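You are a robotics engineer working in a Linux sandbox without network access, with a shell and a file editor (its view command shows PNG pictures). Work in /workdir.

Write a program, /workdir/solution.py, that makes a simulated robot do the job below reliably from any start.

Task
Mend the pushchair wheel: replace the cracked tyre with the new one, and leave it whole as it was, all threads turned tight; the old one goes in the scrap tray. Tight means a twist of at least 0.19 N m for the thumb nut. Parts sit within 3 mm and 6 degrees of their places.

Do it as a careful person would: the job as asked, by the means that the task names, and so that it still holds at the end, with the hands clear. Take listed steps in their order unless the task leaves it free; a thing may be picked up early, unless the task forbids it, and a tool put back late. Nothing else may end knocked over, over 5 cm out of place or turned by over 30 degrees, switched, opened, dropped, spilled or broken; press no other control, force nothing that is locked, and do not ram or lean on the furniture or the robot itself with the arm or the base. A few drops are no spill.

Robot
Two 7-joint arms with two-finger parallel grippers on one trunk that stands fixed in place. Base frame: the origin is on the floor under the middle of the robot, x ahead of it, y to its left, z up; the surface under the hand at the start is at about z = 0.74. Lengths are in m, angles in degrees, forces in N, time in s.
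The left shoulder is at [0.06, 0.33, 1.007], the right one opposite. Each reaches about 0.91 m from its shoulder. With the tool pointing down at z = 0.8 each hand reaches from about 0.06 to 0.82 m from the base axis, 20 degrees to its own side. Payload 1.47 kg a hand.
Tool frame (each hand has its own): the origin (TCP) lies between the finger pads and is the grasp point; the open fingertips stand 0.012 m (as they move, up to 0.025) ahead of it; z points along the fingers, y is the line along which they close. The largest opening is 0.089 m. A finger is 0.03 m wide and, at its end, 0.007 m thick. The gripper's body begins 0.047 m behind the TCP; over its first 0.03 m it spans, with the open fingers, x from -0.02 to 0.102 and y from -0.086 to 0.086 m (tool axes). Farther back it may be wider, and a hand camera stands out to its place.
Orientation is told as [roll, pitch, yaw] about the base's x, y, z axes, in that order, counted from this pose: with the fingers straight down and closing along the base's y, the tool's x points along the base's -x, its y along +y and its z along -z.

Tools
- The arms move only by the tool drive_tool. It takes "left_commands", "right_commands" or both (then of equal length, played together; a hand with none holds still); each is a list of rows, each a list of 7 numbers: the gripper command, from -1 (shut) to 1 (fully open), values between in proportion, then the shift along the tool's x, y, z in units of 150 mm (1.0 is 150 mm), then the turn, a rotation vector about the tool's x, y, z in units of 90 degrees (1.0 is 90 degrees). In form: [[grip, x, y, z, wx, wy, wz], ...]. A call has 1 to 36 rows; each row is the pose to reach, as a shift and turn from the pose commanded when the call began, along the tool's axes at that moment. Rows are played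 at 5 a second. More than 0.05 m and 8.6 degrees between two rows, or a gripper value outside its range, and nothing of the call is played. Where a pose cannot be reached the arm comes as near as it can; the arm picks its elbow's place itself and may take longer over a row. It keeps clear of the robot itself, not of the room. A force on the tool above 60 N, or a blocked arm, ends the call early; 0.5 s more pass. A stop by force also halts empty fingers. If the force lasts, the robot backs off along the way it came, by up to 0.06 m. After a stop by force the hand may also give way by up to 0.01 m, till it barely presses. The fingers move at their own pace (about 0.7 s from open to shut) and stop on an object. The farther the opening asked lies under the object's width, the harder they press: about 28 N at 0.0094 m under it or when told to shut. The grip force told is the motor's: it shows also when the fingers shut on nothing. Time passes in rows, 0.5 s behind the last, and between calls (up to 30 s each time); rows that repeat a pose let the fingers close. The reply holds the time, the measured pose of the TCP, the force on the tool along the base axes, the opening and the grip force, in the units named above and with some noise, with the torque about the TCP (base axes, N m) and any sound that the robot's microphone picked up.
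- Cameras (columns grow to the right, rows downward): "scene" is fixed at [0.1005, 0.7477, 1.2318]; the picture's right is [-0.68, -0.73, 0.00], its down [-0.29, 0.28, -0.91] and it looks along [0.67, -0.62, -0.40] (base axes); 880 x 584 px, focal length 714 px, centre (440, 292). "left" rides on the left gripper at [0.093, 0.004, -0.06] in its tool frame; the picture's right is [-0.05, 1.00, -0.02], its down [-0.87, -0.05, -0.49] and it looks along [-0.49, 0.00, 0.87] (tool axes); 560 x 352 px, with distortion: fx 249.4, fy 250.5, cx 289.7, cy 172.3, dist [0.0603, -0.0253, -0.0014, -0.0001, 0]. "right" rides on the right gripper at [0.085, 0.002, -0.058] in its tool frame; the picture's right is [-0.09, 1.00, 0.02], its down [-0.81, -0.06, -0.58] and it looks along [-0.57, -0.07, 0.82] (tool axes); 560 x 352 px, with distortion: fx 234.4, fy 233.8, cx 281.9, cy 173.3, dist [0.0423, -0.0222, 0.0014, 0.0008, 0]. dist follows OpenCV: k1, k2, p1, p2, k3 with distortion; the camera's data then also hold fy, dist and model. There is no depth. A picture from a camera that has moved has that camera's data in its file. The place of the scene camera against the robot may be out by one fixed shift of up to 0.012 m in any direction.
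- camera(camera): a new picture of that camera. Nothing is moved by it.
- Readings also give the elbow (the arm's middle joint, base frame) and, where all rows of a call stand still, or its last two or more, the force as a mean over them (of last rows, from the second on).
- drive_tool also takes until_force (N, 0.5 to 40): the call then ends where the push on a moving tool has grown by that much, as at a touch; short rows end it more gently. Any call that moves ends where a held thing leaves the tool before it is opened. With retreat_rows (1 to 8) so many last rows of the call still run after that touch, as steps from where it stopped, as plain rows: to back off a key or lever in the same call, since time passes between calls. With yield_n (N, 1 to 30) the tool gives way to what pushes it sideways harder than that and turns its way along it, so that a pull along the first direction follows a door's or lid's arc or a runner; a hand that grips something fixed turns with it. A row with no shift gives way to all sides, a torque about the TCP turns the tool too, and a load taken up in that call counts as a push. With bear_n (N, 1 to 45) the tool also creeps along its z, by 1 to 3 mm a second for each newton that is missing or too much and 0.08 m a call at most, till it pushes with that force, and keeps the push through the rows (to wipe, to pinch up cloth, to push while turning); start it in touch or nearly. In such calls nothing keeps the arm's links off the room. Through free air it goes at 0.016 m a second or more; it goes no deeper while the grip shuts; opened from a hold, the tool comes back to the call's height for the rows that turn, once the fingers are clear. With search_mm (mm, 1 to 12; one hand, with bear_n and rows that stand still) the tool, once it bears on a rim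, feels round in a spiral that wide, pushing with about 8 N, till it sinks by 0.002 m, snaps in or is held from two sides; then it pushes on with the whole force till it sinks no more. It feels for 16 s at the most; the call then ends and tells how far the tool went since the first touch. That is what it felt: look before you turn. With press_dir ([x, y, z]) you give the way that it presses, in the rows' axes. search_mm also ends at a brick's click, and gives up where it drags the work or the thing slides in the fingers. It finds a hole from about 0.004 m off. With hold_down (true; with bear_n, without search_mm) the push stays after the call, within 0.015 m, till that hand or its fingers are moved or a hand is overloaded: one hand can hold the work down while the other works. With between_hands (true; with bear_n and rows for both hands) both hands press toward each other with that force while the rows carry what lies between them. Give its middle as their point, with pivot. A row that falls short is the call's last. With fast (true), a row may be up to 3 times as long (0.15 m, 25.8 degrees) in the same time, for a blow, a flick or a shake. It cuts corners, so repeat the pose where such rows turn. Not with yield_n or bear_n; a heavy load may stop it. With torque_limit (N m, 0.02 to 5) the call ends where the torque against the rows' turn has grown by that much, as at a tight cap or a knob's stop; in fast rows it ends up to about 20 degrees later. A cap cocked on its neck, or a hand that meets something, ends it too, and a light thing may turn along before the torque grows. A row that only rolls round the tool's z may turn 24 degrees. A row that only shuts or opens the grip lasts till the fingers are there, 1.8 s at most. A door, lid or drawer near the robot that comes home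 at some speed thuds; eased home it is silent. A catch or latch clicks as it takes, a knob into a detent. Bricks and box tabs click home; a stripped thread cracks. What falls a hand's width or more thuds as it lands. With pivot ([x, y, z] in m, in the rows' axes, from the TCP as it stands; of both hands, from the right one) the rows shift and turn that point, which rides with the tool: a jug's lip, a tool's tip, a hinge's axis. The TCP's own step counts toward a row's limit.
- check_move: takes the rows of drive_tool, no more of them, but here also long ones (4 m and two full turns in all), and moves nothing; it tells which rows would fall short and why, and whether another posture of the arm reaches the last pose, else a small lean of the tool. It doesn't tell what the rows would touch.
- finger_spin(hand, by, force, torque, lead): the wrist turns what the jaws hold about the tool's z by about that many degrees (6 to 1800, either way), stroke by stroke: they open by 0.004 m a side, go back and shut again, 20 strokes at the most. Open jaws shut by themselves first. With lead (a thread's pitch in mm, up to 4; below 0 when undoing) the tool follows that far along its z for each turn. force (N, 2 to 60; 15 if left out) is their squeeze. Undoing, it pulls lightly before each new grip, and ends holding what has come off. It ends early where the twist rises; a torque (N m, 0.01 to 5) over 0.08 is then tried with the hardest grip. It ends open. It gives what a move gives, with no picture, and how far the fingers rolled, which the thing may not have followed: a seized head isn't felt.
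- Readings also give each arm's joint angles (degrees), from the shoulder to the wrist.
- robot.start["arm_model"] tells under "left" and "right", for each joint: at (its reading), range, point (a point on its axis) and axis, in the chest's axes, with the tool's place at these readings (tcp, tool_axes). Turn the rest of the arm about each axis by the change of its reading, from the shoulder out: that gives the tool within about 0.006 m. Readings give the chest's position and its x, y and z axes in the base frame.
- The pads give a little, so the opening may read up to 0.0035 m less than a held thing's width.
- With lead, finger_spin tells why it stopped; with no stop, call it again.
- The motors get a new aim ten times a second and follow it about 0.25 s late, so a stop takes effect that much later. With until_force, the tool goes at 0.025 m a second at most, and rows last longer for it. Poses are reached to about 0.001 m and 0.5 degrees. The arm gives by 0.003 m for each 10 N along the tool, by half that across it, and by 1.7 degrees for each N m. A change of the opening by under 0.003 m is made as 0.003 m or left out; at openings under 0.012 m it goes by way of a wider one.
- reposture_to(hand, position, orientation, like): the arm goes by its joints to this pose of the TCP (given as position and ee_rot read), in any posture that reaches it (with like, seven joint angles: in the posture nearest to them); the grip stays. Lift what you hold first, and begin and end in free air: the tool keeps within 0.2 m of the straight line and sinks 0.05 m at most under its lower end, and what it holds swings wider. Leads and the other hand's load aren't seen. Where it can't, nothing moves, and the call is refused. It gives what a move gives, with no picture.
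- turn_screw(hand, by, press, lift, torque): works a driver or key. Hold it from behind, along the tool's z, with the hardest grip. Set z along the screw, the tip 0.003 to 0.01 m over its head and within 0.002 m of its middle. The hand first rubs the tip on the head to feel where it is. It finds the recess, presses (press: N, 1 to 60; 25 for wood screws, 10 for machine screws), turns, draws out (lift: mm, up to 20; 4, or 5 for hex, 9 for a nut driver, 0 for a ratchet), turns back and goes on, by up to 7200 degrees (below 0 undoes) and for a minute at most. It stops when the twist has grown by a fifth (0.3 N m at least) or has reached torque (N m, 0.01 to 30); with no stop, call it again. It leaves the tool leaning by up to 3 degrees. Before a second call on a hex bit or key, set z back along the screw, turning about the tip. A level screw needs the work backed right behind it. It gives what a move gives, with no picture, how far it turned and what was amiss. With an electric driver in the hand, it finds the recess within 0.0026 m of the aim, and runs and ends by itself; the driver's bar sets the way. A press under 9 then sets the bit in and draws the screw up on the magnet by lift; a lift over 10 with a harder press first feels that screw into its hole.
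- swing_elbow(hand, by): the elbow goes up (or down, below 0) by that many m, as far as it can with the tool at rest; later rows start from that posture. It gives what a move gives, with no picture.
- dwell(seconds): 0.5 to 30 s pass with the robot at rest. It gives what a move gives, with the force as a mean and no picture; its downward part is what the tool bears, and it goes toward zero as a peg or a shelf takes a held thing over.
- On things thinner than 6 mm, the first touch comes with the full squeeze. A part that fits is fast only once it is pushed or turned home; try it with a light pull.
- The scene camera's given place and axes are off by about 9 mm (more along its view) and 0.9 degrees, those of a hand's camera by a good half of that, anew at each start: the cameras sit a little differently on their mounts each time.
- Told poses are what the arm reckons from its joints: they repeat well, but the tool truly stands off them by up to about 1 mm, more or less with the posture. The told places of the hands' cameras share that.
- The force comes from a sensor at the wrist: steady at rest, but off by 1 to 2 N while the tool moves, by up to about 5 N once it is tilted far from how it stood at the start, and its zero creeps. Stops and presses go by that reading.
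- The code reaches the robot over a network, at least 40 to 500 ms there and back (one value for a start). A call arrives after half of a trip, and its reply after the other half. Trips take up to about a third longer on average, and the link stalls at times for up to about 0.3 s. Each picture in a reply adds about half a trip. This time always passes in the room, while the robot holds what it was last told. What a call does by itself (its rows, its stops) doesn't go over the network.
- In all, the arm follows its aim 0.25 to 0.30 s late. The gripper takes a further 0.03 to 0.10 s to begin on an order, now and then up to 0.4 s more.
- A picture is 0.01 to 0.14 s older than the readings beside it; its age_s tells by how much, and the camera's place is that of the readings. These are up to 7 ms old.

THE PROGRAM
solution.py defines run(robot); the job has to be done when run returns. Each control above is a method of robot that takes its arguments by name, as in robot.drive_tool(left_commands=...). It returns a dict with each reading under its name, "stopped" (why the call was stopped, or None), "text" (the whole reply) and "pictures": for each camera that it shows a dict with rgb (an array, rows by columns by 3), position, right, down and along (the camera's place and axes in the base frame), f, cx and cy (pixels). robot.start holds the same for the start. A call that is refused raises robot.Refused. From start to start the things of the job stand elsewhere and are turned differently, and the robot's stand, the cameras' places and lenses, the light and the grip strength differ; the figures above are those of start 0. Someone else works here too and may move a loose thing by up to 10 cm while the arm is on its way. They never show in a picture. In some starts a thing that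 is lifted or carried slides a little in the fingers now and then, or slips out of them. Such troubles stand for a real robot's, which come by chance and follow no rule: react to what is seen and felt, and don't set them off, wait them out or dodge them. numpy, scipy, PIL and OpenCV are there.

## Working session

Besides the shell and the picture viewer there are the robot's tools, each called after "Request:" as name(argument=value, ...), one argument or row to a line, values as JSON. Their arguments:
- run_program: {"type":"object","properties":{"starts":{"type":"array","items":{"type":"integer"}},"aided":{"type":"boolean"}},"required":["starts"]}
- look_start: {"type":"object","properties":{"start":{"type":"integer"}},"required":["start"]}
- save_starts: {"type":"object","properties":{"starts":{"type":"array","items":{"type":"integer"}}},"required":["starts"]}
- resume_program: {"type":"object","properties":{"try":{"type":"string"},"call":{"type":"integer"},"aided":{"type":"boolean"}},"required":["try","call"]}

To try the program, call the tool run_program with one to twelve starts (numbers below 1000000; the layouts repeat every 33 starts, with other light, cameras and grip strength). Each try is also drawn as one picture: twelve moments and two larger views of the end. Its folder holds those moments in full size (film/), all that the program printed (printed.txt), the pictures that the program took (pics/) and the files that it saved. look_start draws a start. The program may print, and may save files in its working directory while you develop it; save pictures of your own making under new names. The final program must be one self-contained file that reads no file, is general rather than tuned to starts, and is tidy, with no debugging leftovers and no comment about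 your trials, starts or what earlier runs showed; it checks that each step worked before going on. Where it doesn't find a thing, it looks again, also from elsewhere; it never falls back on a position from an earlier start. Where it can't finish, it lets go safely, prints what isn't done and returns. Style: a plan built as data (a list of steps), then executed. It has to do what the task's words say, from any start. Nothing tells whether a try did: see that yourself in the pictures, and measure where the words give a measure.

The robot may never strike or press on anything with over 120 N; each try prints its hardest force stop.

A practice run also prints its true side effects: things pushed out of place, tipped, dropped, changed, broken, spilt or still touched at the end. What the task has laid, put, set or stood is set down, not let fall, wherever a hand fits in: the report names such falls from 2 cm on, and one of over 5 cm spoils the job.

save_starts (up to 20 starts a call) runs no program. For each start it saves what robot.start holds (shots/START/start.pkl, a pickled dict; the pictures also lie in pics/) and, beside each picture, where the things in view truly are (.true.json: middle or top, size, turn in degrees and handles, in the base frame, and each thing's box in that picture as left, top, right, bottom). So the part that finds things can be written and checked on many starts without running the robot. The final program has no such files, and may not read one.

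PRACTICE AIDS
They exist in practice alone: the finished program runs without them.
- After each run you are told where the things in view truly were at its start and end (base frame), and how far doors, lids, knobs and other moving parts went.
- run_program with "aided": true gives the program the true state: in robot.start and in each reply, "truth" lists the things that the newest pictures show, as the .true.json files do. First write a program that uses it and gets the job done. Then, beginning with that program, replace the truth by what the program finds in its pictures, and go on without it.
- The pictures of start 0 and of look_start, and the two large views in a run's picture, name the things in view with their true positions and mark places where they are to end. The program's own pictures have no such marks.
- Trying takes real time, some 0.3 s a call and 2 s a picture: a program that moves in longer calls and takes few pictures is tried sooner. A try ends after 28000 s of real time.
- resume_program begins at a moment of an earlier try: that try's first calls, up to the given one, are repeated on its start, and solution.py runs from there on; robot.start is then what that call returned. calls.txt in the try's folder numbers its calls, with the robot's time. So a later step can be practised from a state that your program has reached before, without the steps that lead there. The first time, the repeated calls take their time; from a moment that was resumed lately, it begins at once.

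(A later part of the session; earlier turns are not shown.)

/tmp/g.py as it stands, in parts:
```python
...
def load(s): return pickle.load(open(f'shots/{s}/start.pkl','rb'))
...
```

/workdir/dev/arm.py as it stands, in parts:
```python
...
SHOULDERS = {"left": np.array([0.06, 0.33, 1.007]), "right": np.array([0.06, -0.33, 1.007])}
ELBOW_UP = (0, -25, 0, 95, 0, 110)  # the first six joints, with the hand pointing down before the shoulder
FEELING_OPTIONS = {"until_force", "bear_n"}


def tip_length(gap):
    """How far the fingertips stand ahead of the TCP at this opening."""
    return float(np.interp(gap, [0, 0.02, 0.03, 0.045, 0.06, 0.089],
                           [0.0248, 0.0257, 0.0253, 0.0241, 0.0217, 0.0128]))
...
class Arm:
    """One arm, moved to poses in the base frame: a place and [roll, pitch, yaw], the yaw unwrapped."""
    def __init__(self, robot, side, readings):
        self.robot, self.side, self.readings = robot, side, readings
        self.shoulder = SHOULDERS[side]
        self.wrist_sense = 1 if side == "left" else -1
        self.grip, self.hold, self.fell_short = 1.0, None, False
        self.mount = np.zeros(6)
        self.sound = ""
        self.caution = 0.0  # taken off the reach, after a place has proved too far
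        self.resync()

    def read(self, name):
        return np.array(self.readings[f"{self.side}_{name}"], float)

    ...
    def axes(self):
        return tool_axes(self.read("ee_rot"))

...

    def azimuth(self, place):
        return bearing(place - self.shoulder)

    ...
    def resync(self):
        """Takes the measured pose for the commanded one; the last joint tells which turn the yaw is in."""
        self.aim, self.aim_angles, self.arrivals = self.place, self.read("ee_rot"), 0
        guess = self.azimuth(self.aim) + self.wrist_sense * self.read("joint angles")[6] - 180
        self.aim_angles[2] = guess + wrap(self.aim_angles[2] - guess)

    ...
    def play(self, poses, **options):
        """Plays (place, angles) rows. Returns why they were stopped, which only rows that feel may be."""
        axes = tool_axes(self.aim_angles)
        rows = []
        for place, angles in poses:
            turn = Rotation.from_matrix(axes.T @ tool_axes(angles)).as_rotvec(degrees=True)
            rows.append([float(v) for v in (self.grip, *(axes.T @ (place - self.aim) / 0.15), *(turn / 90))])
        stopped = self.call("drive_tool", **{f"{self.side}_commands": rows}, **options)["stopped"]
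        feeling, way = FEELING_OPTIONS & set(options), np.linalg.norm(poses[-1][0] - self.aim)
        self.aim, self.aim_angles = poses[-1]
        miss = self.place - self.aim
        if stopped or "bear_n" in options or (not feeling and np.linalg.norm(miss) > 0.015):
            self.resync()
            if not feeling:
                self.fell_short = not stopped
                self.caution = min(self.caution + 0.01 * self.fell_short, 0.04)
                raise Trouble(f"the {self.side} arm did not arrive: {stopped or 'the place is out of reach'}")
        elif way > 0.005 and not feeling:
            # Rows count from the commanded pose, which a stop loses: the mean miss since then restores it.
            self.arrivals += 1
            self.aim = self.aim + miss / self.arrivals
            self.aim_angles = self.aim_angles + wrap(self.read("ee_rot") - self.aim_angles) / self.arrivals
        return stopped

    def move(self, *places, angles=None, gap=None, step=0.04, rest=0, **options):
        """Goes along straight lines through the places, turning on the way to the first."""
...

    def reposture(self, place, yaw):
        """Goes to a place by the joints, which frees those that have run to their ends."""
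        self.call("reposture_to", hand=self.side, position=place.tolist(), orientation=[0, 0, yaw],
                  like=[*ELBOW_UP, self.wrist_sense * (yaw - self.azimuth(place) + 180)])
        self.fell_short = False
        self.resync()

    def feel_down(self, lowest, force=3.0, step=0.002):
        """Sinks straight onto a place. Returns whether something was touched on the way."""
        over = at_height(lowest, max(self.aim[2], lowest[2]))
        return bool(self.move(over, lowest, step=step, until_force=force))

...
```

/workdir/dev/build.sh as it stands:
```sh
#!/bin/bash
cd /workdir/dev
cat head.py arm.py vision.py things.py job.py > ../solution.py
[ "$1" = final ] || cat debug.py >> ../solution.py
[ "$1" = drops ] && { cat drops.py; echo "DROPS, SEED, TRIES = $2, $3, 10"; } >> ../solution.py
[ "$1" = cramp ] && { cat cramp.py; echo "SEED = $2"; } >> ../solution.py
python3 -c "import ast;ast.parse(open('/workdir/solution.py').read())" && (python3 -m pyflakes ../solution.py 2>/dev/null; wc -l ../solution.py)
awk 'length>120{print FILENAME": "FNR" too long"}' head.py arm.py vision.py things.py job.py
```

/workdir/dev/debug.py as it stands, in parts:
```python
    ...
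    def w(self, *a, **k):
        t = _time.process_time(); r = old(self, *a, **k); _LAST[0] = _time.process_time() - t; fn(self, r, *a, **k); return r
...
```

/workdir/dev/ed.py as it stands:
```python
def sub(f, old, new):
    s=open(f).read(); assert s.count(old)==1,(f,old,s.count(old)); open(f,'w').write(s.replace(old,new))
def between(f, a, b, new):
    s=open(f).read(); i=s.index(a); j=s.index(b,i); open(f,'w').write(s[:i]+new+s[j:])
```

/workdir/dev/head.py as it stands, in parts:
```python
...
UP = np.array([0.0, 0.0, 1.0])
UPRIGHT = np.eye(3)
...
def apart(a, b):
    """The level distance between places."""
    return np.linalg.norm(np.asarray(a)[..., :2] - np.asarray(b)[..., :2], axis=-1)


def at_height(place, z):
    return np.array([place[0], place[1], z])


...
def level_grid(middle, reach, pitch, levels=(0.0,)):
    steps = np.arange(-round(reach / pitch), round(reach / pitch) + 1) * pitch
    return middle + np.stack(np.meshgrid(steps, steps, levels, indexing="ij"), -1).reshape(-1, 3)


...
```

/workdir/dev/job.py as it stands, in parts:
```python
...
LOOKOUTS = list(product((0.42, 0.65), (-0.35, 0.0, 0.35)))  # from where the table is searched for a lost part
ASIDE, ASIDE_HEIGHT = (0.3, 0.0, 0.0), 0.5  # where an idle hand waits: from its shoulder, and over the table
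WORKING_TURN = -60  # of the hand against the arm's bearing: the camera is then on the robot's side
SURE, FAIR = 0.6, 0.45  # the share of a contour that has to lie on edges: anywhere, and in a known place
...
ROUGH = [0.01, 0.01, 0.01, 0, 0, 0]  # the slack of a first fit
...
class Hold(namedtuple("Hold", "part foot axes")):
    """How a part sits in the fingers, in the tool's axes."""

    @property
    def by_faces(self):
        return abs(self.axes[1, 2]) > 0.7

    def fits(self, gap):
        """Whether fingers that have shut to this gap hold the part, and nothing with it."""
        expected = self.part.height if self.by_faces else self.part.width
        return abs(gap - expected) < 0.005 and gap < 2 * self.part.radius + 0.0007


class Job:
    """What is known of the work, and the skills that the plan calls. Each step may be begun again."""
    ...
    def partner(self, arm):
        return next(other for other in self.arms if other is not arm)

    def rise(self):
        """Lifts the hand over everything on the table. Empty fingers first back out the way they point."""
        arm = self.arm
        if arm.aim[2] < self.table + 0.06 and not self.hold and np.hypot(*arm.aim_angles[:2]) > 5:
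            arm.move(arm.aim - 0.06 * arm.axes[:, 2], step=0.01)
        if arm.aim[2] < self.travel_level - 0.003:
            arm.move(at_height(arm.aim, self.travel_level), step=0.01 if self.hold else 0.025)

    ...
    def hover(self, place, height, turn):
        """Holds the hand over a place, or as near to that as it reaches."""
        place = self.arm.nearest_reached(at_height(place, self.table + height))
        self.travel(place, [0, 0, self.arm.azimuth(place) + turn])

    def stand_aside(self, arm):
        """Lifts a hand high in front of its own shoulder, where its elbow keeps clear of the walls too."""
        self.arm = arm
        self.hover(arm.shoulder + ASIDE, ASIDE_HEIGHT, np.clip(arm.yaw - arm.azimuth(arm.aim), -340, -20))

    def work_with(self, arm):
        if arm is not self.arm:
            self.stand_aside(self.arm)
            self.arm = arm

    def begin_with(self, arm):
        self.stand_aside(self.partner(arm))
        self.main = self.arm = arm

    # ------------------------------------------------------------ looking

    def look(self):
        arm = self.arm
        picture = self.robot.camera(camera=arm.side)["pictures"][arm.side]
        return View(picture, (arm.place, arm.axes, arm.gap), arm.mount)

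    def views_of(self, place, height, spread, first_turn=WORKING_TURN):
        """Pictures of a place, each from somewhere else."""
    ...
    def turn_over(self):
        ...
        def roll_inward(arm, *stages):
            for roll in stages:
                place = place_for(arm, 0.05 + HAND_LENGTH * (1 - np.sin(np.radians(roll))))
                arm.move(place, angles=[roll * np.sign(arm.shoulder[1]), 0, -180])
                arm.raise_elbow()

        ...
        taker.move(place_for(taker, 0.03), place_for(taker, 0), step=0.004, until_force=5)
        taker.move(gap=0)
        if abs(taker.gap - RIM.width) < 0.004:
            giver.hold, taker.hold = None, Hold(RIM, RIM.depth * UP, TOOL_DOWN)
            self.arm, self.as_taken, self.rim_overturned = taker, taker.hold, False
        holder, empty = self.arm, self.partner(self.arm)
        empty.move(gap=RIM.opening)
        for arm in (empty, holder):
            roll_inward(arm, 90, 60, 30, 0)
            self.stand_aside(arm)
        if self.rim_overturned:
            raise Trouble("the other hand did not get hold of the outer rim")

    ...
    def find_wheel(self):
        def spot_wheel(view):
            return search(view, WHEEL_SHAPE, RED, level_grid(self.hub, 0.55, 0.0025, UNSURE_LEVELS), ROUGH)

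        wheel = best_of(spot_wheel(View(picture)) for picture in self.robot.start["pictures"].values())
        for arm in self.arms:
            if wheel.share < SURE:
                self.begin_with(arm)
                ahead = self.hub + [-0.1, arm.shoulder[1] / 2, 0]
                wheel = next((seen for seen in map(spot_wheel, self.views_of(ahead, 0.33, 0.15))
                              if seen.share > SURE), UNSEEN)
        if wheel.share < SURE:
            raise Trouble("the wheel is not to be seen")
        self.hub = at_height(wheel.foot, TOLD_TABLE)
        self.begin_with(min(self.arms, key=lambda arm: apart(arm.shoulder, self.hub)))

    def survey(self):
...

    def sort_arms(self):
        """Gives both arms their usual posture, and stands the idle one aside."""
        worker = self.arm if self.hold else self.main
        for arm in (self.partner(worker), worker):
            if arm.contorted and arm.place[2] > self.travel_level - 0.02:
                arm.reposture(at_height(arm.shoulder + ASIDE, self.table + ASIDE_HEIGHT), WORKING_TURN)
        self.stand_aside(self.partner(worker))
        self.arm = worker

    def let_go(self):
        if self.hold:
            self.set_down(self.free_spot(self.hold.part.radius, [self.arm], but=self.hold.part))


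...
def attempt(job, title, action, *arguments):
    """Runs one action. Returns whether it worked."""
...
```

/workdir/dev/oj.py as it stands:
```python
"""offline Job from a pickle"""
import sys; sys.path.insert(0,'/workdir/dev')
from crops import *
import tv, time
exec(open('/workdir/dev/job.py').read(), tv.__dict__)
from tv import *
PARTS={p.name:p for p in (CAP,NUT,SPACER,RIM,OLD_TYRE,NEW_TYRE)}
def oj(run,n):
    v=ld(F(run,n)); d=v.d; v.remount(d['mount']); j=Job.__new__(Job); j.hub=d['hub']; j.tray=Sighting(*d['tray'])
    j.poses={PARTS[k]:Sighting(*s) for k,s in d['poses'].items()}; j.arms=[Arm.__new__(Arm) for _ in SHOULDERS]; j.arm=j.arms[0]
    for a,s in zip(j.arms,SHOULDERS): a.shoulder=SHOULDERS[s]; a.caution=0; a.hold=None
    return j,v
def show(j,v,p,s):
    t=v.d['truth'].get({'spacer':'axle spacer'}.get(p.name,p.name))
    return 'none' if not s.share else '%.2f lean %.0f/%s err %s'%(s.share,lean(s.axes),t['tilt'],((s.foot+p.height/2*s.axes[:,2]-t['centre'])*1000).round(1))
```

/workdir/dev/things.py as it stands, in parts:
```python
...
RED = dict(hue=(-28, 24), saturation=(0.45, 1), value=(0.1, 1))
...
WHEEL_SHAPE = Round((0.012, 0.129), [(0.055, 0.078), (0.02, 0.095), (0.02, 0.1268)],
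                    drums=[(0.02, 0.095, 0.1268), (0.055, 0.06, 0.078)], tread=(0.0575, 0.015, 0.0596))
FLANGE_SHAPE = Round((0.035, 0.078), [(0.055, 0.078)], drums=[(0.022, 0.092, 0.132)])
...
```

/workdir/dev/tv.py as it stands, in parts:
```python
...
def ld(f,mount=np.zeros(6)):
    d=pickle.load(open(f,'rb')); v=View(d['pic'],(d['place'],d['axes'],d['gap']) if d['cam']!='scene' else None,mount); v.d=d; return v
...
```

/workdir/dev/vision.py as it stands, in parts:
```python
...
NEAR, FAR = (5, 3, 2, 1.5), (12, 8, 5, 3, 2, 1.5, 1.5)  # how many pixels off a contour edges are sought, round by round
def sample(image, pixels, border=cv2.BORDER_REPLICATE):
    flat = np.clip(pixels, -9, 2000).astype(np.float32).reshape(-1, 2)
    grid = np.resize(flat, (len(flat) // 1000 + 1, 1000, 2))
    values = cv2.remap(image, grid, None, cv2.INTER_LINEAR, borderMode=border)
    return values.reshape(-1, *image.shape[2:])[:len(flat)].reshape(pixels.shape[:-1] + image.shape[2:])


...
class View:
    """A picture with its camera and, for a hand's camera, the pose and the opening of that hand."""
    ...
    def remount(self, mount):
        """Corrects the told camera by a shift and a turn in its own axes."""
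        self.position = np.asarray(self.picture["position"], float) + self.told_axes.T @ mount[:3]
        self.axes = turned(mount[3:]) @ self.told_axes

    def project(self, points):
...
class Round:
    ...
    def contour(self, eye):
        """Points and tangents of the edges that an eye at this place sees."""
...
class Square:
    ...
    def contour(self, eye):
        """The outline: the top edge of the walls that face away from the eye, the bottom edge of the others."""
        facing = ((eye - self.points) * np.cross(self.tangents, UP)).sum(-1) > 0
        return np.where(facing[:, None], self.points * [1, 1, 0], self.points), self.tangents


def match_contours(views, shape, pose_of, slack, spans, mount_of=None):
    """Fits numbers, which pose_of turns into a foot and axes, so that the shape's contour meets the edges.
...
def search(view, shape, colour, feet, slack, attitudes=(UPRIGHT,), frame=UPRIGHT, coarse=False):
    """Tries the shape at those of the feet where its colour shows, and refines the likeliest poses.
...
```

```bash
cd /workdir/dev && grep -B3 -A3 "leant on\|was blocked" ../runs/035_start39/log.txt | cut -c1-260 | head -12; python3 - <<'E'
import pickle, numpy as np
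np.set_printoptions(suppress=True,precision=3,linewidth=200)
for s in (142,109,10,43,76,175):
    d=pickle.load(open(f'/workdir/shots/{s}/start.pkl','rb'))
    print(s,*[np.array(d[k]) for k in ('right_position','right_elbow','right_joint angles','left_position','left_elbow')])
d=pickle.load(open(f'/workdir/shots/142/start.pkl','rb'))
print(d['arm_model']['right'])
for s in range(33):
    d=pickle.load(open(f'/workdir/shots/{s}/start.pkl','rb'))
    print(s,*[(np.array(d[k])*100).round().astype(int) for k in ('right_position','right_elbow','left_position','left_elbow')],end=' | ' if s%2==0 else '\n')
E
```

```text
[ 638] v059 spot_standing thumb nut True 0.71 [-26.9  66.5  -0. ] lean 0.0 err [0.5 0.7 0.4] tilt 180 yaw 77.0 
[ 643] TROUBLE the thumb nut is not between the fingers ['_fetch', 'take', 'pick_with', 'pick', 'reach_for']
[ 643] == lift the hand clear
[ 646] TROUBLE the left arm did not arrive: stopped in row 7 (left hand): the arm was blocked (hand on something outside); the commanded pose is now the measured one ['lift_clear', 'rise']
[ 646] == sort the arms out
[ 647] swing
[ 648] == fetch
142 [0.389 0.048 1.093] [ 0.111 -0.273  1.295] [  44.8    4.7    4.5   90.7   -0.4   84.5 -130.7] [0.358 0.352 1.141] [0.074 0.571 1.18 ]
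109 [0.462 0.029 1.063] [ 0.149 -0.26   1.282] [  34.4   12.3    8.6   86.    -1.9   82.  -136.8] [0.407 0.513 1.119] [0.079 0.253 1.294]
10 [0.462 0.019 1.089] [ 0.147 -0.263  1.284] [  33.5   11.5    8.7   82.9   -1.8   85.7 -137.9] [0.311 0.434 1.146] [0.005 0.177 1.257]
43 [ 0.392 -0.003  1.141] [ 0.095 -0.295  1.3  ] [  37.8   -0.5    6.8   88.8    0.    91.8 -135.5] [0.346 0.39  1.126] [-0.009  0.187  1.259]
76 [ 0.496 -0.     1.061] [ 0.168 -0.272  1.278] [  19.2   14.7   21.3   84.2   -5.3   82.2 -139.4] [0.457 0.464 1.052] [0.065 0.293 1.302]
175 [0.39  0.026 1.109] [ 0.104 -0.284  1.298] [  41.2    2.3    6.1   90.9   -0.2   86.8 -132.7] [0.398 0.502 1.06 ] [0.056 0.247 1.293]
{'at': [44.77, 4.7, 4.51, 90.71, -0.44, 84.49, -130.68], 'range': [[-175.0, 175.0], [-116.0, 118.0], [-175.0, 175.0], [-3.0, 181.0], [-175.0, 175.0], [-95.0, 178.0], [-175.0, 175.0]], 'point': [[0.06, -0.33, 0.0], [0.06, -0.33, 0.0], [0.0771, -0.3131, 0.292], [0.1112, -0.2734, 0.2877], [0.3387, -0.0097, 0.3326], [0.3387, -0.0097, 0.3326], [0.3885, 0.048, 0.2358]], 'axis': [[0.0, 0.0, 1.0], [-0.7043, 0.7099, 0.0], [0.0582, 0.0578, 0.9966], [-0.7577, 0.6526, 0.0064], [0.6492, 0.7547, -0.0942], [-0.7582, 0.6521, -0.0012], [0.0021, 0.0006, -1.0]], 'slides': [False, False, False, False, False, False, False], 'tcp': [0.3888, 0.0481, 0.086], 'tool_axes': [[-1.0, 0.0003, -0.0021], [0.0003, 1.0, 0.0006], [0.0021, 0.0006, -1.0]]}
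0 [ 46   0 107] [ 14 -27 129] [ 40  40 111] [  2  23 128] | 1 [ 46  -2 109] [ 13 -29 129] [ 45  46 104] [  8  26 130]
2 [ 36 -16 112] [  3 -42 129] [ 36  14 109] [  5  42 129] | 3 [ 39  -4 107] [  7 -32 130] [ 42  49 111] [  5  29 130]
4 [ 38 -10 112] [  5 -36 130] [ 41  22 105] [  1  37 130] | 5 [ 43 -18 106] [ 10 -46 127] [ 37  13 113] [  4  38 130]
6 [ 46  -8 105] [  9 -31 130] [ 34  20 115] [ -1  42 128] | 7 [ 37 -12 114] [  5 -38 130] [ 41  21 105] [ 11  50 124]
8 [ 35 -17 112] [  3 -44 128] [ 38  11 116] [  5  36 130] | 9 [ 38  -9 107] [  5 -36 130] [ 49  39 107] [  8  27 130]
10 [ 46   2 109] [ 15 -26 128] [ 31  43 115] [  0  18 126] | 11 [ 38  -8 114] [  6 -34 130] [ 38  33 115] [  1  46 127]
12 [ 42 -20 106] [ 10 -49 126] [ 43  17 106] [ 10  44 128] | 13 [ 38  -9 115] [  5 -35 130] [ 50  38 105] [ 11  53 122]
14 [ 38  -9 113] [  5 -36 130] [ 40  24 107] [  1  41 129] | 15 [ 38 -10 107] [  4 -36 130] [ 34  20 112] [  2  47 127]
16 [ 46   5 104] [ 15 -25 128] [ 40  36 107] [ -1  22 128] | 17 [ 39  -6 116] [  6 -32 131] [ 39  26 109] [  0  43 128]
18 [ 36 -16 110] [  3 -42 129] [ 43  25 110] [  6  45 128] | 19 [ 38  -9 108] [  5 -36 130] [ 39  26 108] [  0  43 128]
20 [ 44 -15 105] [  7 -38 130] [ 42  20 113] [ 11  47 127] | 21 [ 38 -30 111] [  6 -54 122] [ 38  11 108] [  4  37 130]
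22 [ 38 -10 108] [  5 -37 130] [ 35  18 113] [  3  45 128] | 23 [ 39  -1 114] [  9 -30 130] [ 44  46 110] [  7  26 130]
24 [ 46   0 112] [ 14 -27 129] [ 47  45 108] [  9  28 130] | 25 [ 37 -13 108] [  4 -40 130] [ 44  14 104] [ 11  42 129]
26 [ 40 -23 111] [  9 -50 125] [ 38  11 109] [  4  37 130] | 27 [ 43 -27 107] [  8 -51 125] [ 51   9 104] [ 13  30 129]
28 [ 46  -4 112] [ 13 -29 129] [ 37  37 109] [  0  18 126] | 29 [ 45 -24 109] [ 10 -48 126] [ 38  10 112] [  5  36 130]
30 [ 39 -25 111] [  8 -51 124] [ 38  10 112] [  5  36 130] | 31 [ 38  -7 107] [  5 -34 130] [ 34  19 114] [  0  41 129]
32 [ 38 -10 109] [  5 -37 130] [ 37  27 113] [ -2  42 128] | 
```

```bash
cd /workdir/dev && python3 - <<'E'
import pickle, numpy as np, cv2
from tv import *
def plan(v,z,n=420):
    xs=np.linspace(1.3,-0.8,n); ys=np.linspace(1.05,-1.05,n)
    P=np.stack([*np.meshgrid(xs,ys,indexing='ij'),np.full((n,n),z)],-1)
    im=sample(v.rgb,v.project(P),cv2.BORDER_CONSTANT)
    loc=(P-v.position)@v.axes.T; im[(loc[...,2]<0.05)|(np.hypot(loc[...,0],loc[...,1])>1.5*loc[...,2])]=0
    im=im.astype(np.uint8).copy()
    for x,y in ((0.06,0.33),(0.06,-0.33),(0.36,-0.33),(0.36,.33)):
        cv2.circle(im,(int((1.05-y)/2.1*n),int((1.3-x)/2.1*n)),3,(255,0,0),-1)
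    for y in (-0.5,-0.6): cv2.line(im,(int((1.05-y)/2.1*n),0),(int((1.05-y)/2.1*n),n),(0,255,0),1)
    return im
d=pickle.load(open('/workdir/shots/142/start.pkl','rb'))
vs=[View(d['pictures'][k]) for k in ('right','left','scene')]
top=np.hstack([v.rgb.astype(np.uint8) for v in vs[:2]])
bot=np.hstack([plan(vs[0],0),plan(vs[0],0.73),plan(vs[2],0.73)])
top=np.pad(top,((0,0),(0,bot.shape[1]-top.shape[1]),(0,0)))
cv2.imwrite('/tmp/w.png',np.vstack([top,bot])[:,:,::-1])
E
```

```text
(no output)
```

View /tmp/w.png

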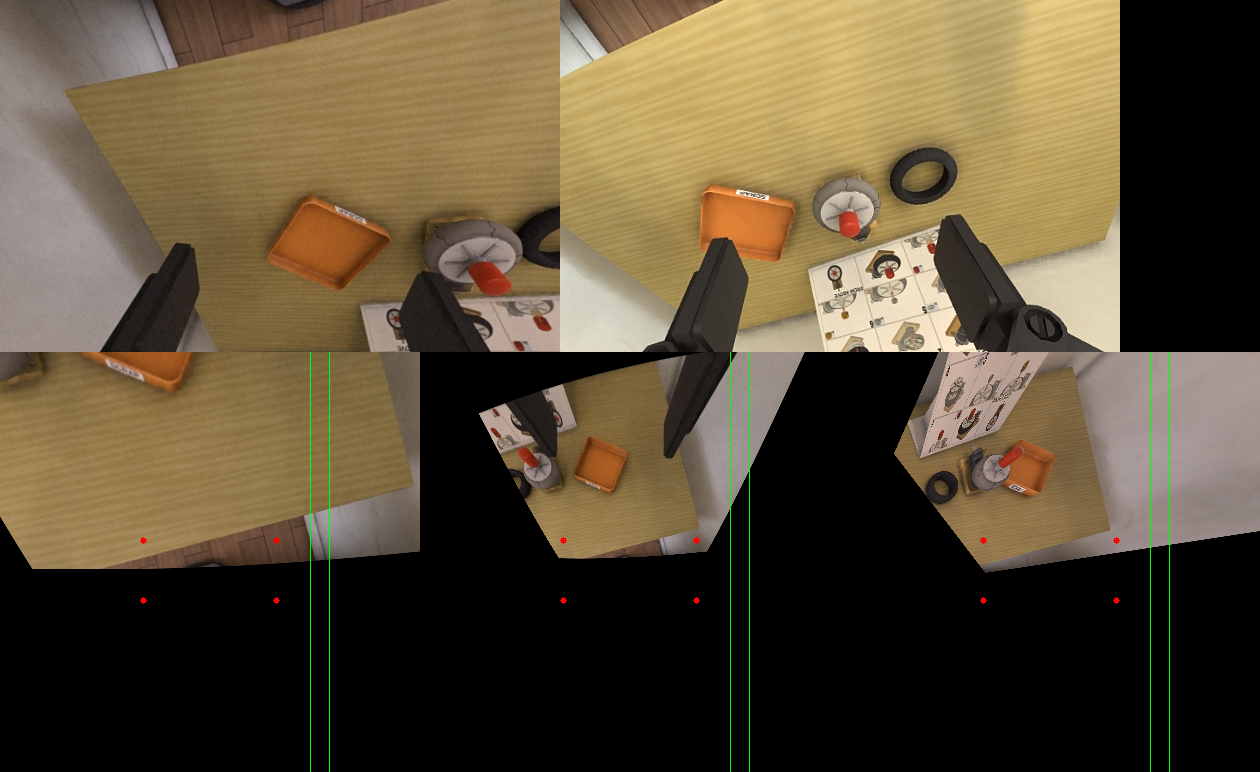

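```bash
cd /workdir/dev && cat head.py arm.py vision.py things.py job.py > ../solution.py && cat >> ../solution.py <<'E'

def run(robot):
    np.set_printoptions(suppress=True, precision=0)
    job = Job(robot); old = Arm.call
    def call(self, control, **k):
        r = old(self, control, **k)
        ex = [x[:70] for x in r['text'].split('\n') if x and not x.startswith(('left_', 'right_', 'time', 'chest', 'truth', 'stops so far')) and 'joints allow' not in x]
        print(control[:5], self.place * 100, self.read('elbow') * 100, self.read('joint angles'), ex[:2]); return r
    Arm.call = call
    for _ in range(2): attempt(job, 'aside', Job.stand_aside, job.arms[1])
    for turn in (-20, -90, -180):
        job.arm.move(angles=[0, 0, turn]); job.look()
E
```

```text
(no output)
```

Request:
run_program(
  starts=[142,175,43],
  aided=true,
)

```text
start 142: the program crashed; ended at 9 s after 3 calls; force stops 0; side effects: none; picture: runs/043_start142/film.png
truly, at the start (base frame, m): new tyre middle [0.611, 0.549, 0.745], turned 24.0 degrees; outer rim middle [0.636, 0.375, 0.806], turned -75.0 degrees; hub cap middle [0.636, 0.375, 0.843], turned -75.0 degrees; cracked tyre middle [0.636, 0.375, 0.789], turned -75.0 degrees; scrap top [0.707, 0.134, 0.734], turned -112.0 degrees
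truly, at the end (base frame, m): new tyre middle [0.611, 0.549, 0.745], turned 24.0 degrees; outer rim middle [0.636, 0.375, 0.806], turned -75.0 degrees; hub cap middle [0.636, 0.375, 0.843], turned -75.0 degrees; cracked tyre middle [0.636, 0.375, 0.789], turned -75.0 degrees; scrap top [0.707, 0.134, 0.734], turned -112.0 degrees
drive [ 37. -19. 119.] [  0. -36. 130.] [  25.  -23.   -1.  103.   -0.   99. -125.] ['the right forearm leant on something, up to 23 N', 'stopped in row 9 (right hand): the arm was blocked; the commanded pose']
Trying to aside: the right arm did not arrive: stopped in row 9 (right hand): the arm was blocked; the commanded pose is now the measured one
drive [ 36. -33. 124.] [ -1. -36. 130.] [  17.  -24.  -10.   94.   -4.  110. -120.] []
drive [ 36. -33. 124.] [ -1. -36. 130.] [  17.  -25.  -10.   94.   -4.  111. -148.] ['the right forearm leant on something, up to 74 N', 'hardest press of base, trunk or arm so far: 74 N']
Traceback (most recent call last):
  File "solution.py", line 1611, in run
    job.arm.move(angles=[0, 0, turn]); job.look()
    ~~~~~~~~~~~~^^^^^^^^^^^^^^^^^^^^^
  File "solution.py", line 238, in move
    stopped = self.play(poses[:count], **options)
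  File "solution.py", line 214, in play
    raise Trouble(f"the {self.side} arm did not arrive: {stopped or 'the place is out of reach'}")
<run_path>.Trouble: the right arm did not arrive: stopped in row 5 (right hand): the arm was blocked (forearm on something outside); the commanded pose is now the measured one

start 175: the program ran to its end; ended at 11 s after 8 calls; force stops 0; side effects: none; picture: runs/043_start175/film.png
truly, at the start (base frame, m): new tyre middle [0.611, 0.549, 0.745], turned 24.0 degrees; outer rim middle [0.636, 0.375, 0.806], turned -75.0 degrees; hub cap middle [0.636, 0.375, 0.843], turned -75.0 degrees; cracked tyre middle [0.636, 0.375, 0.789], turned -75.0 degrees; scrap top [0.707, 0.134, 0.734], turned -112.0 degrees
truly, at the end (base frame, m): new tyre middle [0.611, 0.549, 0.745], turned 24.0 degrees; outer rim middle [0.636, 0.375, 0.806], turned -75.0 degrees; hub cap middle [0.636, 0.375, 0.843], turned -75.0 degrees; cracked tyre middle [0.636, 0.375, 0.789], turned -75.0 degrees; scrap top [0.707, 0.134, 0.734], turned -112.0 degrees
drive [ 37. -22. 120.] [  0. -37. 130.] [  28.  -23.   -6.  101.   -2.  102. -125.] ['the right forearm leant on something, up to 20 N', 'stopped in row 9 (right hand): the arm was blocked; the commanded pose']
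Trying to aside: the right arm did not arrive: stopped in row 9 (right hand): the arm was blocked; the commanded pose is now the measured one
drive [ 37. -23. 120.] [ -0. -36. 130.] [  22.  -24.   -3.  100.   -1.  103. -126.] ['the right forearm leant on something, up to 36 N', 'stopped in row 2 (right hand): the arm was blocked; the commanded pose']
Trying to aside: the right arm did not arrive: stopped in row 2 (right hand): the arm was blocked; the commanded pose is now the measured one
drive [ 37. -23. 120.] [ -0. -36. 130.] [  25.  -24.   -5.  100.   -2.  103. -140.] []
drive [ 37. -23. 120.] [ -1. -34. 130.] [ 12. -24.   4. 100.   2. 103. -74.] []
drive [ 37. -23. 120.] [ -1. -31. 129.] [ -6. -25.  15. 100.   7. 104.  10.] []

start 43: the program crashed; ended at 7 s after 3 calls; force stops 0; side effects: none; picture: runs/043_start43/film.png
truly, at the start (base frame, m): new tyre middle [0.611, 0.549, 0.745], turned 24.0 degrees; outer rim middle [0.636, 0.375, 0.806], turned -75.0 degrees; hub cap middle [0.636, 0.375, 0.843], turned -75.0 degrees; cracked tyre middle [0.636, 0.375, 0.789], turned -75.0 degrees; scrap top [0.707, 0.134, 0.734], turned -112.0 degrees
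truly, at the end (base frame, m): new tyre middle [0.611, 0.549, 0.745], turned 24.0 degrees; outer rim middle [0.636, 0.375, 0.806], turned -75.0 degrees; hub cap middle [0.636, 0.375, 0.843], turned -75.0 degrees; cracked tyre middle [0.636, 0.375, 0.789], turned -75.0 degrees; scrap top [0.707, 0.134, 0.734], turned -112.0 degrees
drive [ 36. -33. 124.] [ -1. -37. 129.] [  20.  -25.  -12.   94.   -6.  110. -128.] []
drive [ 36. -33. 124.] [ -1. -37. 130.] [  20.  -24.  -13.   93.   -5.  111. -128.] []
drive [ 36. -33. 124.] [ -1. -36. 130.] [  15.  -24.   -9.   93.   -4.  111. -144.] ['the right forearm leant on something, up to 74 N', 'hardest press of base, trunk or arm so far: 74 N']
Traceback (most recent call last):
  File "solution.py", line 1611, in run
    job.arm.move(angles=[0, 0, turn]); job.look()
    ~~~~~~~~~~~~^^^^^^^^^^^^^^^^^^^^^
  File "solution.py", line 238, in move
    stopped = self.play(poses[:count], **options)
  File "solution.py", line 214, in play
    raise Trouble(f"the {self.side} arm did not arrive: {stopped or 'the place is out of reach'}")
<run_path>.Trouble: the right arm did not arrive: stopped in row 4 (right hand): the arm was blocked (forearm on something outside); the commanded pose is now the measured one
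```

```bash
cd /workdir/dev; ./build.sh >/dev/null; ls ../runs/043_start175/pics | tr '\n' ' '; python3 - <<'E'
import numpy as np, cv2, json, glob
from tv import *
def plan(v,z,n=420):
    xs=np.linspace(0.7,-0.7,n); ys=np.linspace(0.35,-1.05,n)
    P=np.stack([*np.meshgrid(xs,ys,indexing='ij'),np.full((n,n),z)],-1)
    im=sample(v.rgb,v.project(P),cv2.BORDER_CONSTANT)
    loc=(P-v.position)@v.axes.T; im[(loc[...,2]<0.05)|(np.hypot(loc[...,0],loc[...,1])>1.5*loc[...,2])]=0
    im=im.astype(np.uint8).copy()
    for x,y in ((0.06,-0.33),(0.36,-0.33)):
        cv2.circle(im,(int((0.35-y)/1.4*n),int((0.7-x)/1.4*n)),3,(255,0,0),-1)
    for y in (-0.4,-0.5,-0.6): cv2.line(im,(int((0.35-y)/1.4*n),0),(int((0.35-y)/1.4*n),n),(0,255,0),1)
    return im
vs=[]
for f in sorted(glob.glob('/workdir/runs/043_start175/pics/*right.png'))[1:]:
    p=json.load(open(f[:-4]+'.json')); p['rgb']=cv2.imread(f)[:,:,::-1]; vs.append(View(p))
top=np.hstack([cv2.resize(v.rgb.astype(np.uint8),(420,264)) for v in vs[-3:]])
bot=np.hstack([plan(v,0) for v in vs[-3:]])
cv2.imwrite('/tmp/w.png',np.vstack([top,bot])[:,:,::-1])
E
```

```text
000_left.json 000_left.png 000_right.json 000_right.png 000_scene.json 000_scene.png 004_right.json 004_right.png 007_right.json 007_right.png 009_right.json 009_right.png 
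```

View /tmp/w.png

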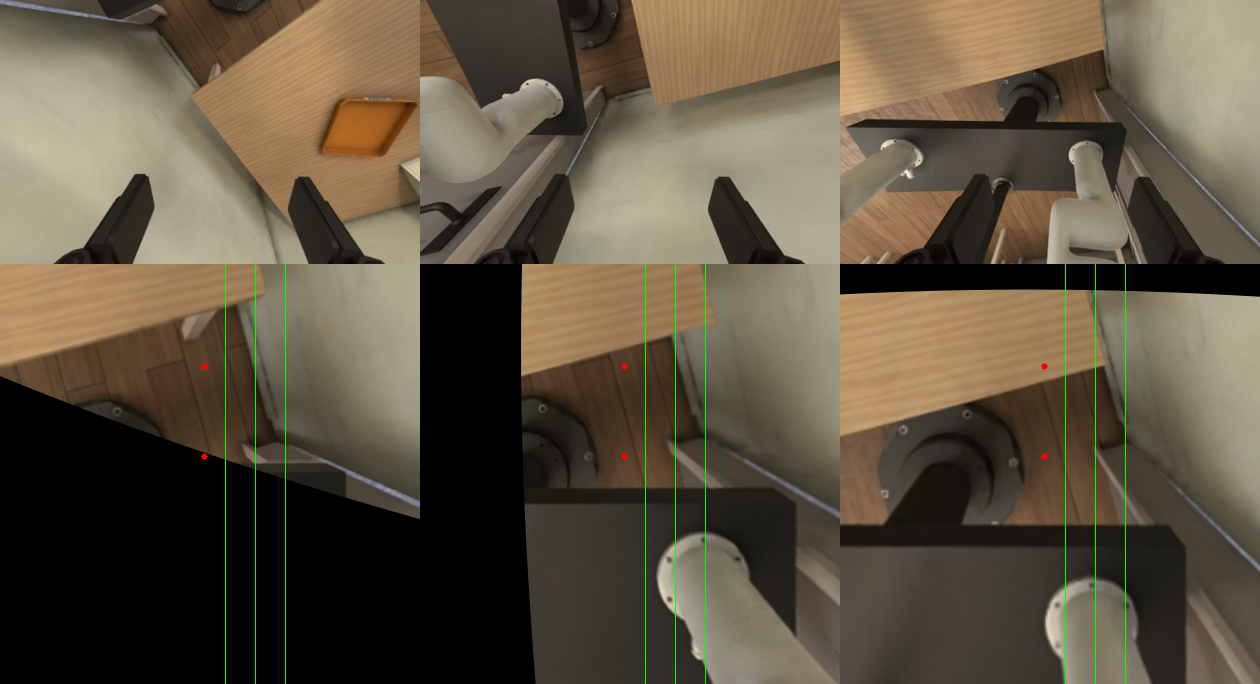

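```bash
cd /workdir/dev && python3 - <<'E'
import pickle, numpy as np
from scipy.spatial.transform import Rotation as R
from scipy.optimize import least_squares
np.set_printoptions(suppress=True,precision=3,linewidth=200)
d=pickle.load(open('/workdir/shots/142/start.pkl','rb'))
def fk(m,q):
    T=np.eye(4); el=None
    for i in range(7):
        r=R.from_rotvec(np.radians(q[i]-m['at'][i])*np.array(m['axis'][i])).as_matrix(); p=np.array(m['point'][i])
        if i==3: el=T[:3,:3]@p+T[:3,3]; ax=T[:3,:3]@np.array(m['axis'][i])
        M=np.eye(4); M[:3,:3]=r; M[:3,3]=p-r@p; T=T@M
    return T[:3,:3]@m['tcp']+T[:3,3]+[0,0,1.007], T[:3,:3]@np.array(m['tool_axes']).T, el+[0,0,1.007], ax
for side,s in (('right',-1),('left',1)):
    m=d['arm_model'][side]
    for j1 in (0,25,40):
        A=R.from_euler('z',-60,degrees=True).as_matrix()@np.diag([-1,1,-1.])
        def f(x):
            p,a,*_=fk(m,[s*j1*(-1 if side=='left' else 1),*x]); return [*(p-[.36,s*.33,1.24]),*R.from_matrix(a@A.T).as_rotvec()]
        x=least_squares(f,[-25,0,95,0,110,s*120]).x; q=[s*j1*(-1 if side=='left' else 1),*x]
        print(side,np.round(q),fk(m,q)[2:],np.abs(f(x)).max().round(4))
E
```

```text
right [   0.  -24.    0.   94.   -0.  110. -120.] (array([-0.011, -0.33 ,  1.296]), array([-0.,  1., -0.])) 0.0
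right [ -25.  -25.   15.   94.    7.  111. -129.] (array([-0.006, -0.284,  1.293]), array([ 0.191,  0.975, -0.113])) 0.0
right [ -40.  -28.   24.   93.   12.  112. -134.] (array([ 0.002, -0.254,  1.289]), array([ 0.317,  0.93 , -0.186])) 0.0
left [  0. -24.  -0.  94.  -0. 110. 120.] (array([-0.011,  0.33 ,  1.296]), array([ 0.,  1., -0.])) 0.0
left [-25. -25.  15.  94.   7. 111. 111.] (array([-0.006,  0.284,  1.294]), array([-0.191,  0.975,  0.113])) 0.0
left [-40. -28.  24.  93.  12. 112. 106.] (array([0.002, 0.254, 1.289]), array([-0.317,  0.93 ,  0.186])) 0.0
```

```bash
cd /workdir/dev && cat head.py arm.py vision.py things.py job.py > ../solution.py && cat >> ../solution.py <<'E'

ELBOW_UP = (-30, -26, 18, 94, 9, 111)
def run(robot):
    np.set_printoptions(suppress=True, precision=0)
    job = Job(robot); old = Arm.call
    def call(self, control, **k):
        r = old(self, control, **k)
        ex = [x[:70] for x in r['text'].split('\n') if x and not x.startswith(('left_', 'right_', 'time', 'chest', 'truth', 'stops so far')) and 'joints allow' not in x]
        print(control[:5], '%.1f' % r['time'], self.place * 100, self.read('elbow') * 100, self.read('joint angles'), ex[:2]); return r
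    Arm.call = call
    for arm in job.arms[::-1]:
        arm.reposture(at_height(arm.shoulder + ASIDE, 1.24), float(np.clip(arm.yaw - arm.azimuth(arm.aim), -330, -30)))
    job.hover([0.6, 0.2], 0.2, -200)
    arm.reposture(at_height(arm.shoulder + ASIDE, 1.24), -60)
E
```

```text
(no output)
```

Request:
run_program(
  starts=[142,175,21],
  aided=true,
)

```text
start 142: the program ran to its end; ended at 14 s after 5 calls; force stops 0; side effects: none; picture: runs/044_start142/film.png
truly, at the start (base frame, m): new tyre middle [0.611, 0.549, 0.745], turned 24.0 degrees; outer rim middle [0.636, 0.375, 0.806], turned -75.0 degrees; hub cap middle [0.636, 0.375, 0.843], turned -75.0 degrees; cracked tyre middle [0.636, 0.375, 0.789], turned -75.0 degrees; scrap top [0.707, 0.134, 0.734], turned -112.0 degrees
truly, at the end (base frame, m): new tyre middle [0.611, 0.549, 0.745], turned 24.0 degrees; outer rim middle [0.636, 0.375, 0.806], turned -75.0 degrees; hub cap middle [0.636, 0.375, 0.843], turned -75.0 degrees; cracked tyre middle [0.636, 0.375, 0.789], turned -75.0 degrees; scrap top [0.707, 0.134, 0.734], turned -112.0 degrees
repos 2.2 [ 36. -33. 124.] [ -1. -29. 129.] [ -24.  -25.   15.   94.    7.  110. -140.] []
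repos 5.2 [ 36.  33. 124.] [ -1.  29. 129.] [ -24.  -25.   14.   94.    7.  111. -158.] []
swing 6.3 [ 36.  33. 124.] [ -1.  29. 129.] [ -24.  -25.   14.   94.    7.  110. -158.] ['left hand out of reach, approached as far as the arm can: row 1']
drive 10.6 [60. 20. 94.] [ 21.  35. 126.] [-21.  22.  40.  99. -16.  65. -10.] []
repos 13.9 [ 36.  33. 124.] [ -1.  28. 129.] [-26. -26.  16.  94.   8. 111. 111.] []

start 175: the program ran to its end; ended at 16 s after 6 calls; force stops 0; side effects: none; picture: runs/044_start175/film.png
truly, at the start (base frame, m): new tyre middle [0.611, 0.549, 0.745], turned 24.0 degrees; outer rim middle [0.636, 0.375, 0.806], turned -75.0 degrees; hub cap middle [0.636, 0.375, 0.843], turned -75.0 degrees; cracked tyre middle [0.636, 0.375, 0.789], turned -75.0 degrees; scrap top [0.707, 0.134, 0.734], turned -112.0 degrees
truly, at the end (base frame, m): new tyre middle [0.611, 0.549, 0.745], turned 24.0 degrees; outer rim middle [0.636, 0.375, 0.806], turned -75.0 degrees; hub cap middle [0.636, 0.375, 0.843], turned -75.0 degrees; cracked tyre middle [0.636, 0.375, 0.789], turned -75.0 degrees; scrap top [0.707, 0.134, 0.734], turned -112.0 degrees
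repos 2.2 [ 36. -33. 124.] [ -1. -29. 129.] [ -24.  -25.   15.   94.    7.  111. -141.] []
repos 3.8 [ 36.  33. 124.] [ -1.  28. 129.] [-28. -26.  17.  94.   8. 111. 140.] []
swing 4.6 [ 36.  33. 124.] [ -0.  28. 129.] [-28. -25.  17.  93.   8. 111. 140.] ['left hand out of reach, approached as far as the arm can: row 1']
drive 10.2 [58. 21. 97.] [ 17.  32. 128.] [ -5.  13.  20. 102.  -5.  66.  -2.] []
drive 12.6 [60. 20. 94.] [ 20.  32. 127.] [ -5.  19.  21.  99.  -7.  64. -15.] []
repos 15.8 [ 36.  33. 124.] [ -1.  28. 129.] [-27. -26.  16.  94.   7. 111. 111.] []

start 21: the program ran to its end; ended at 15 s after 5 calls; force stops 0; side effects: none; picture: runs/044_start21/film.png
truly, at the start (base frame, m): new tyre middle [0.503, -0.362, 0.752], turned 87.0 degrees; outer rim middle [0.609, -0.168, 0.813], turned -90.0 degrees; hub cap middle [0.609, -0.168, 0.85], turned -90.0 degrees; cracked tyre middle [0.609, -0.168, 0.796], turned -90.0 degrees; scrap top [0.558, 0.098, 0.741], turned -90.0 degrees; scrap tray middle [0.558, 0.098, 0.751], turned -90.0 degrees
truly, at the end (base frame, m): new tyre middle [0.503, -0.362, 0.752], turned 87.0 degrees; outer rim middle [0.609, -0.168, 0.813], turned -90.0 degrees; hub cap middle [0.609, -0.168, 0.85], turned -90.0 degrees; cracked tyre middle [0.609, -0.168, 0.796], turned -90.0 degrees; scrap top [0.558, 0.098, 0.741], turned -90.0 degrees
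repos 3.0 [ 36. -33. 124.] [ -1. -29. 129.] [ -24.  -25.   15.   93.    6.  111. -158.] []
repos 5.7 [ 36.  33. 124.] [ -1.  29. 129.] [ -24.  -25.   14.   94.    7.  111. -153.] []
swing 7.0 [ 36.  33. 124.] [ -1.  29. 129.] [ -23.  -25.   14.   94.    6.  111. -153.] ['left hand out of reach, approached as far as the arm can: row 1']
drive 11.5 [60. 20. 94.] [ 21.  35. 126.] [-21.  22.  40.  99. -15.  64. -10.] []
repos 15.0 [ 36.  33. 124.] [ -1.  28. 129.] [-27. -26.  17.  94.   8. 111. 110.] []
```

```bash
cd /workdir/dev && python3 - <<'E'
from ed import *
sub('arm.py','''ELBOW_UP = (0, -25, 0, 95, 0, 110)  # the first six joints, with the hand pointing down before the shoulder
FEELING_OPTIONS = {"until_force", "bear_n"}
''','''FEELING_OPTIONS = {"until_force", "bear_n"}

Posture = namedtuple("Posture", "place joints")  # the left hand's place, pointing down, and the first six joints
READY = Posture((0.48, 0.14, 1.1), (25, 3, 0, 88, 0, 85))
ASIDE = Posture((0.36, 0.33, 1.24), (-28, -26, 17, 94, 8, 111))  # the elbow tucked in from what may stand beside it
''')
sub('arm.py','''        self.wrist_sense = 1 if side == "left" else -1
        self.grip, self.hold, self.fell_short = 1.0, None, False
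''','''        self.mirror = 1 if side == "left" else -1
        self.grip, self.hold = 1.0, None
''')
between('arm.py','''    @property
    def contorted''','    def azimuth','')
sub('arm.py','self.wrist_sense * self.read("joint angles")','self.mirror * self.read("joint angles")')
sub('arm.py','''                self.fell_short = not stopped
                self.caution = min(self.caution + 0.01 * self.fell_short, 0.04)
''','''                self.caution = self.caution if stopped else min(self.caution + 0.01, 0.04)
''')
between('arm.py','    def reposture(','    def feel_down','''    def assume(self, posture):
        """Goes to a posture by the joints, which also frees those that have run to their ends."""
        place = np.multiply(posture.place, [1, self.mirror, 1])
        if np.linalg.norm(self.place - place) > 0.005:
            self.call("reposture_to", hand=self.side, position=place.tolist(),
                      orientation=[0, 0, self.azimuth(place) - 30], like=[*posture.joints, self.mirror * 150])
            self.resync()

''')
between('job.py','    def stand_aside(','    # ------------------------------------------------------------ looking','''    def send(self, arm, posture):
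        self.arm = arm
        if arm.place[2] < self.travel_level - 0.02:
            self.rise()
        arm.assume(posture)

    def call_up(self, arm):
        self.send(self.partner(arm), ASIDE)
        self.send(arm, READY)

    def work_with(self, arm):
        if arm is not self.arm:
            self.call_up(arm)

''')
sub('job.py','''ASIDE, ASIDE_HEIGHT = (0.3, 0.0, 0.0), 0.5  # where an idle hand waits: from its shoulder, and over the table
''','')
sub('job.py','''            roll_inward(arm, 90, 60, 30, 0)
            self.stand_aside(arm)
''','''            roll_inward(arm, 90, 60, 30, 0)
        self.call_up(holder)
''')
sub('job.py','                self.begin_with(arm)\n','                self.call_up(arm)\n')
sub('job.py','''        self.begin_with(min(self.arms, key=lambda arm: apart(arm.shoulder, self.hub)))
''','''        self.main = min(self.arms, key=lambda arm: apart(arm.shoulder, self.hub))
        self.call_up(self.main)
''')
sub('job.py','        self.stand_aside(self.arm)\n','        self.send(self.arm, ASIDE)\n')
between('job.py','    def sort_arms(','    def let_go','''    def sort_arms(self):
        self.call_up(self.arm if self.hold else self.main)

''')
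E
grep -n "stand_aside\|begin_with\|contorted\|fell_short\|wrist_sense\|ASIDE_HEIGHT\|reposture(" arm.py job.py debug.py drops.py cramp.py; ./build.sh
cat > cal.py <<'E'
from oj import *
import sys
def load(run):
    fs=sorted(glob.glob(f'/workdir/runs/{run}/v*_calibrate.pkl'))[:6]; return [ld(f) for f in fs]
def cal(views,verbose=True):
    foot=views[0].d['hub']
    for v in views: v.remount(np.zeros(6))
    feet = level_grid(foot, 0.03, 0.0015, np.arange(-0.016, 0.017, 0.004))
    S=[search(v, WHEEL_SHAPE, RED, feet, ROUGH) for v in views]
    start = at_height(np.mean([s.foot for s in S if s.share > 0.5], axis=0), foot[2])
    n,share=match_contours(views, FLANGE_SHAPE, lambda n: (start + [n[0], n[1], 0], UPRIGHT),[0.01] * 2 + [0.005] * 3 + [0.01] * 3, FAR, mount_of=lambda n: n[2:])
    if verbose:
        for s in S: print(round(s.share,2),((s.foot-start)*1000).round(1))
    return start+[n[0],n[1],0],n[2:],share
if __name__=='__main__':
    views=load(sys.argv[1]); hub,m,share=cal(views); print(hub*1000,m[:3]*1000,np.degrees(m[3:]),share)
    ims=[]
    for v in views:
        v.remount(m); im=cv2.resize(v.rgb.astype(np.uint8),None,fx=2,fy=2,interpolation=cv2.INTER_CUBIC)
        for p in v.project(hub+FLANGE_SHAPE.contour(v.position-hub)[0])[::2]: cv2.circle(im,tuple(int(x*2+1) for x in p),1,(0,255,0),-1)
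        c=v.project(hub+0.078*UP)*2; ims.append(cv2.getRectSubPix(im,(400,380),tuple(map(float,c))))
    cv2.imwrite('/tmp/c.png',np.vstack([np.hstack(ims[:3]),np.hstack(ims[3:])])[:,:,::-1])
E
python3 cal.py 041_start142
```

```text
1670 ../solution.py
0.84 [ 9.9 -9.7 -9.6]
0.89 [-13.4  -3.7  -9.5]
0.95 [ 3.5 13.5 -9.4]
0.88 [ 4.2 13.1 -9.3]
0.8 [-13.3  -2.7  -9.5]
0.68 [  9.1 -10.5 -10.3]
[638.64 373.96 730.3 ] [-4.24 -1.81  5.55] [-0.28 -0.72 -0.64] 0.37272727272727274
```

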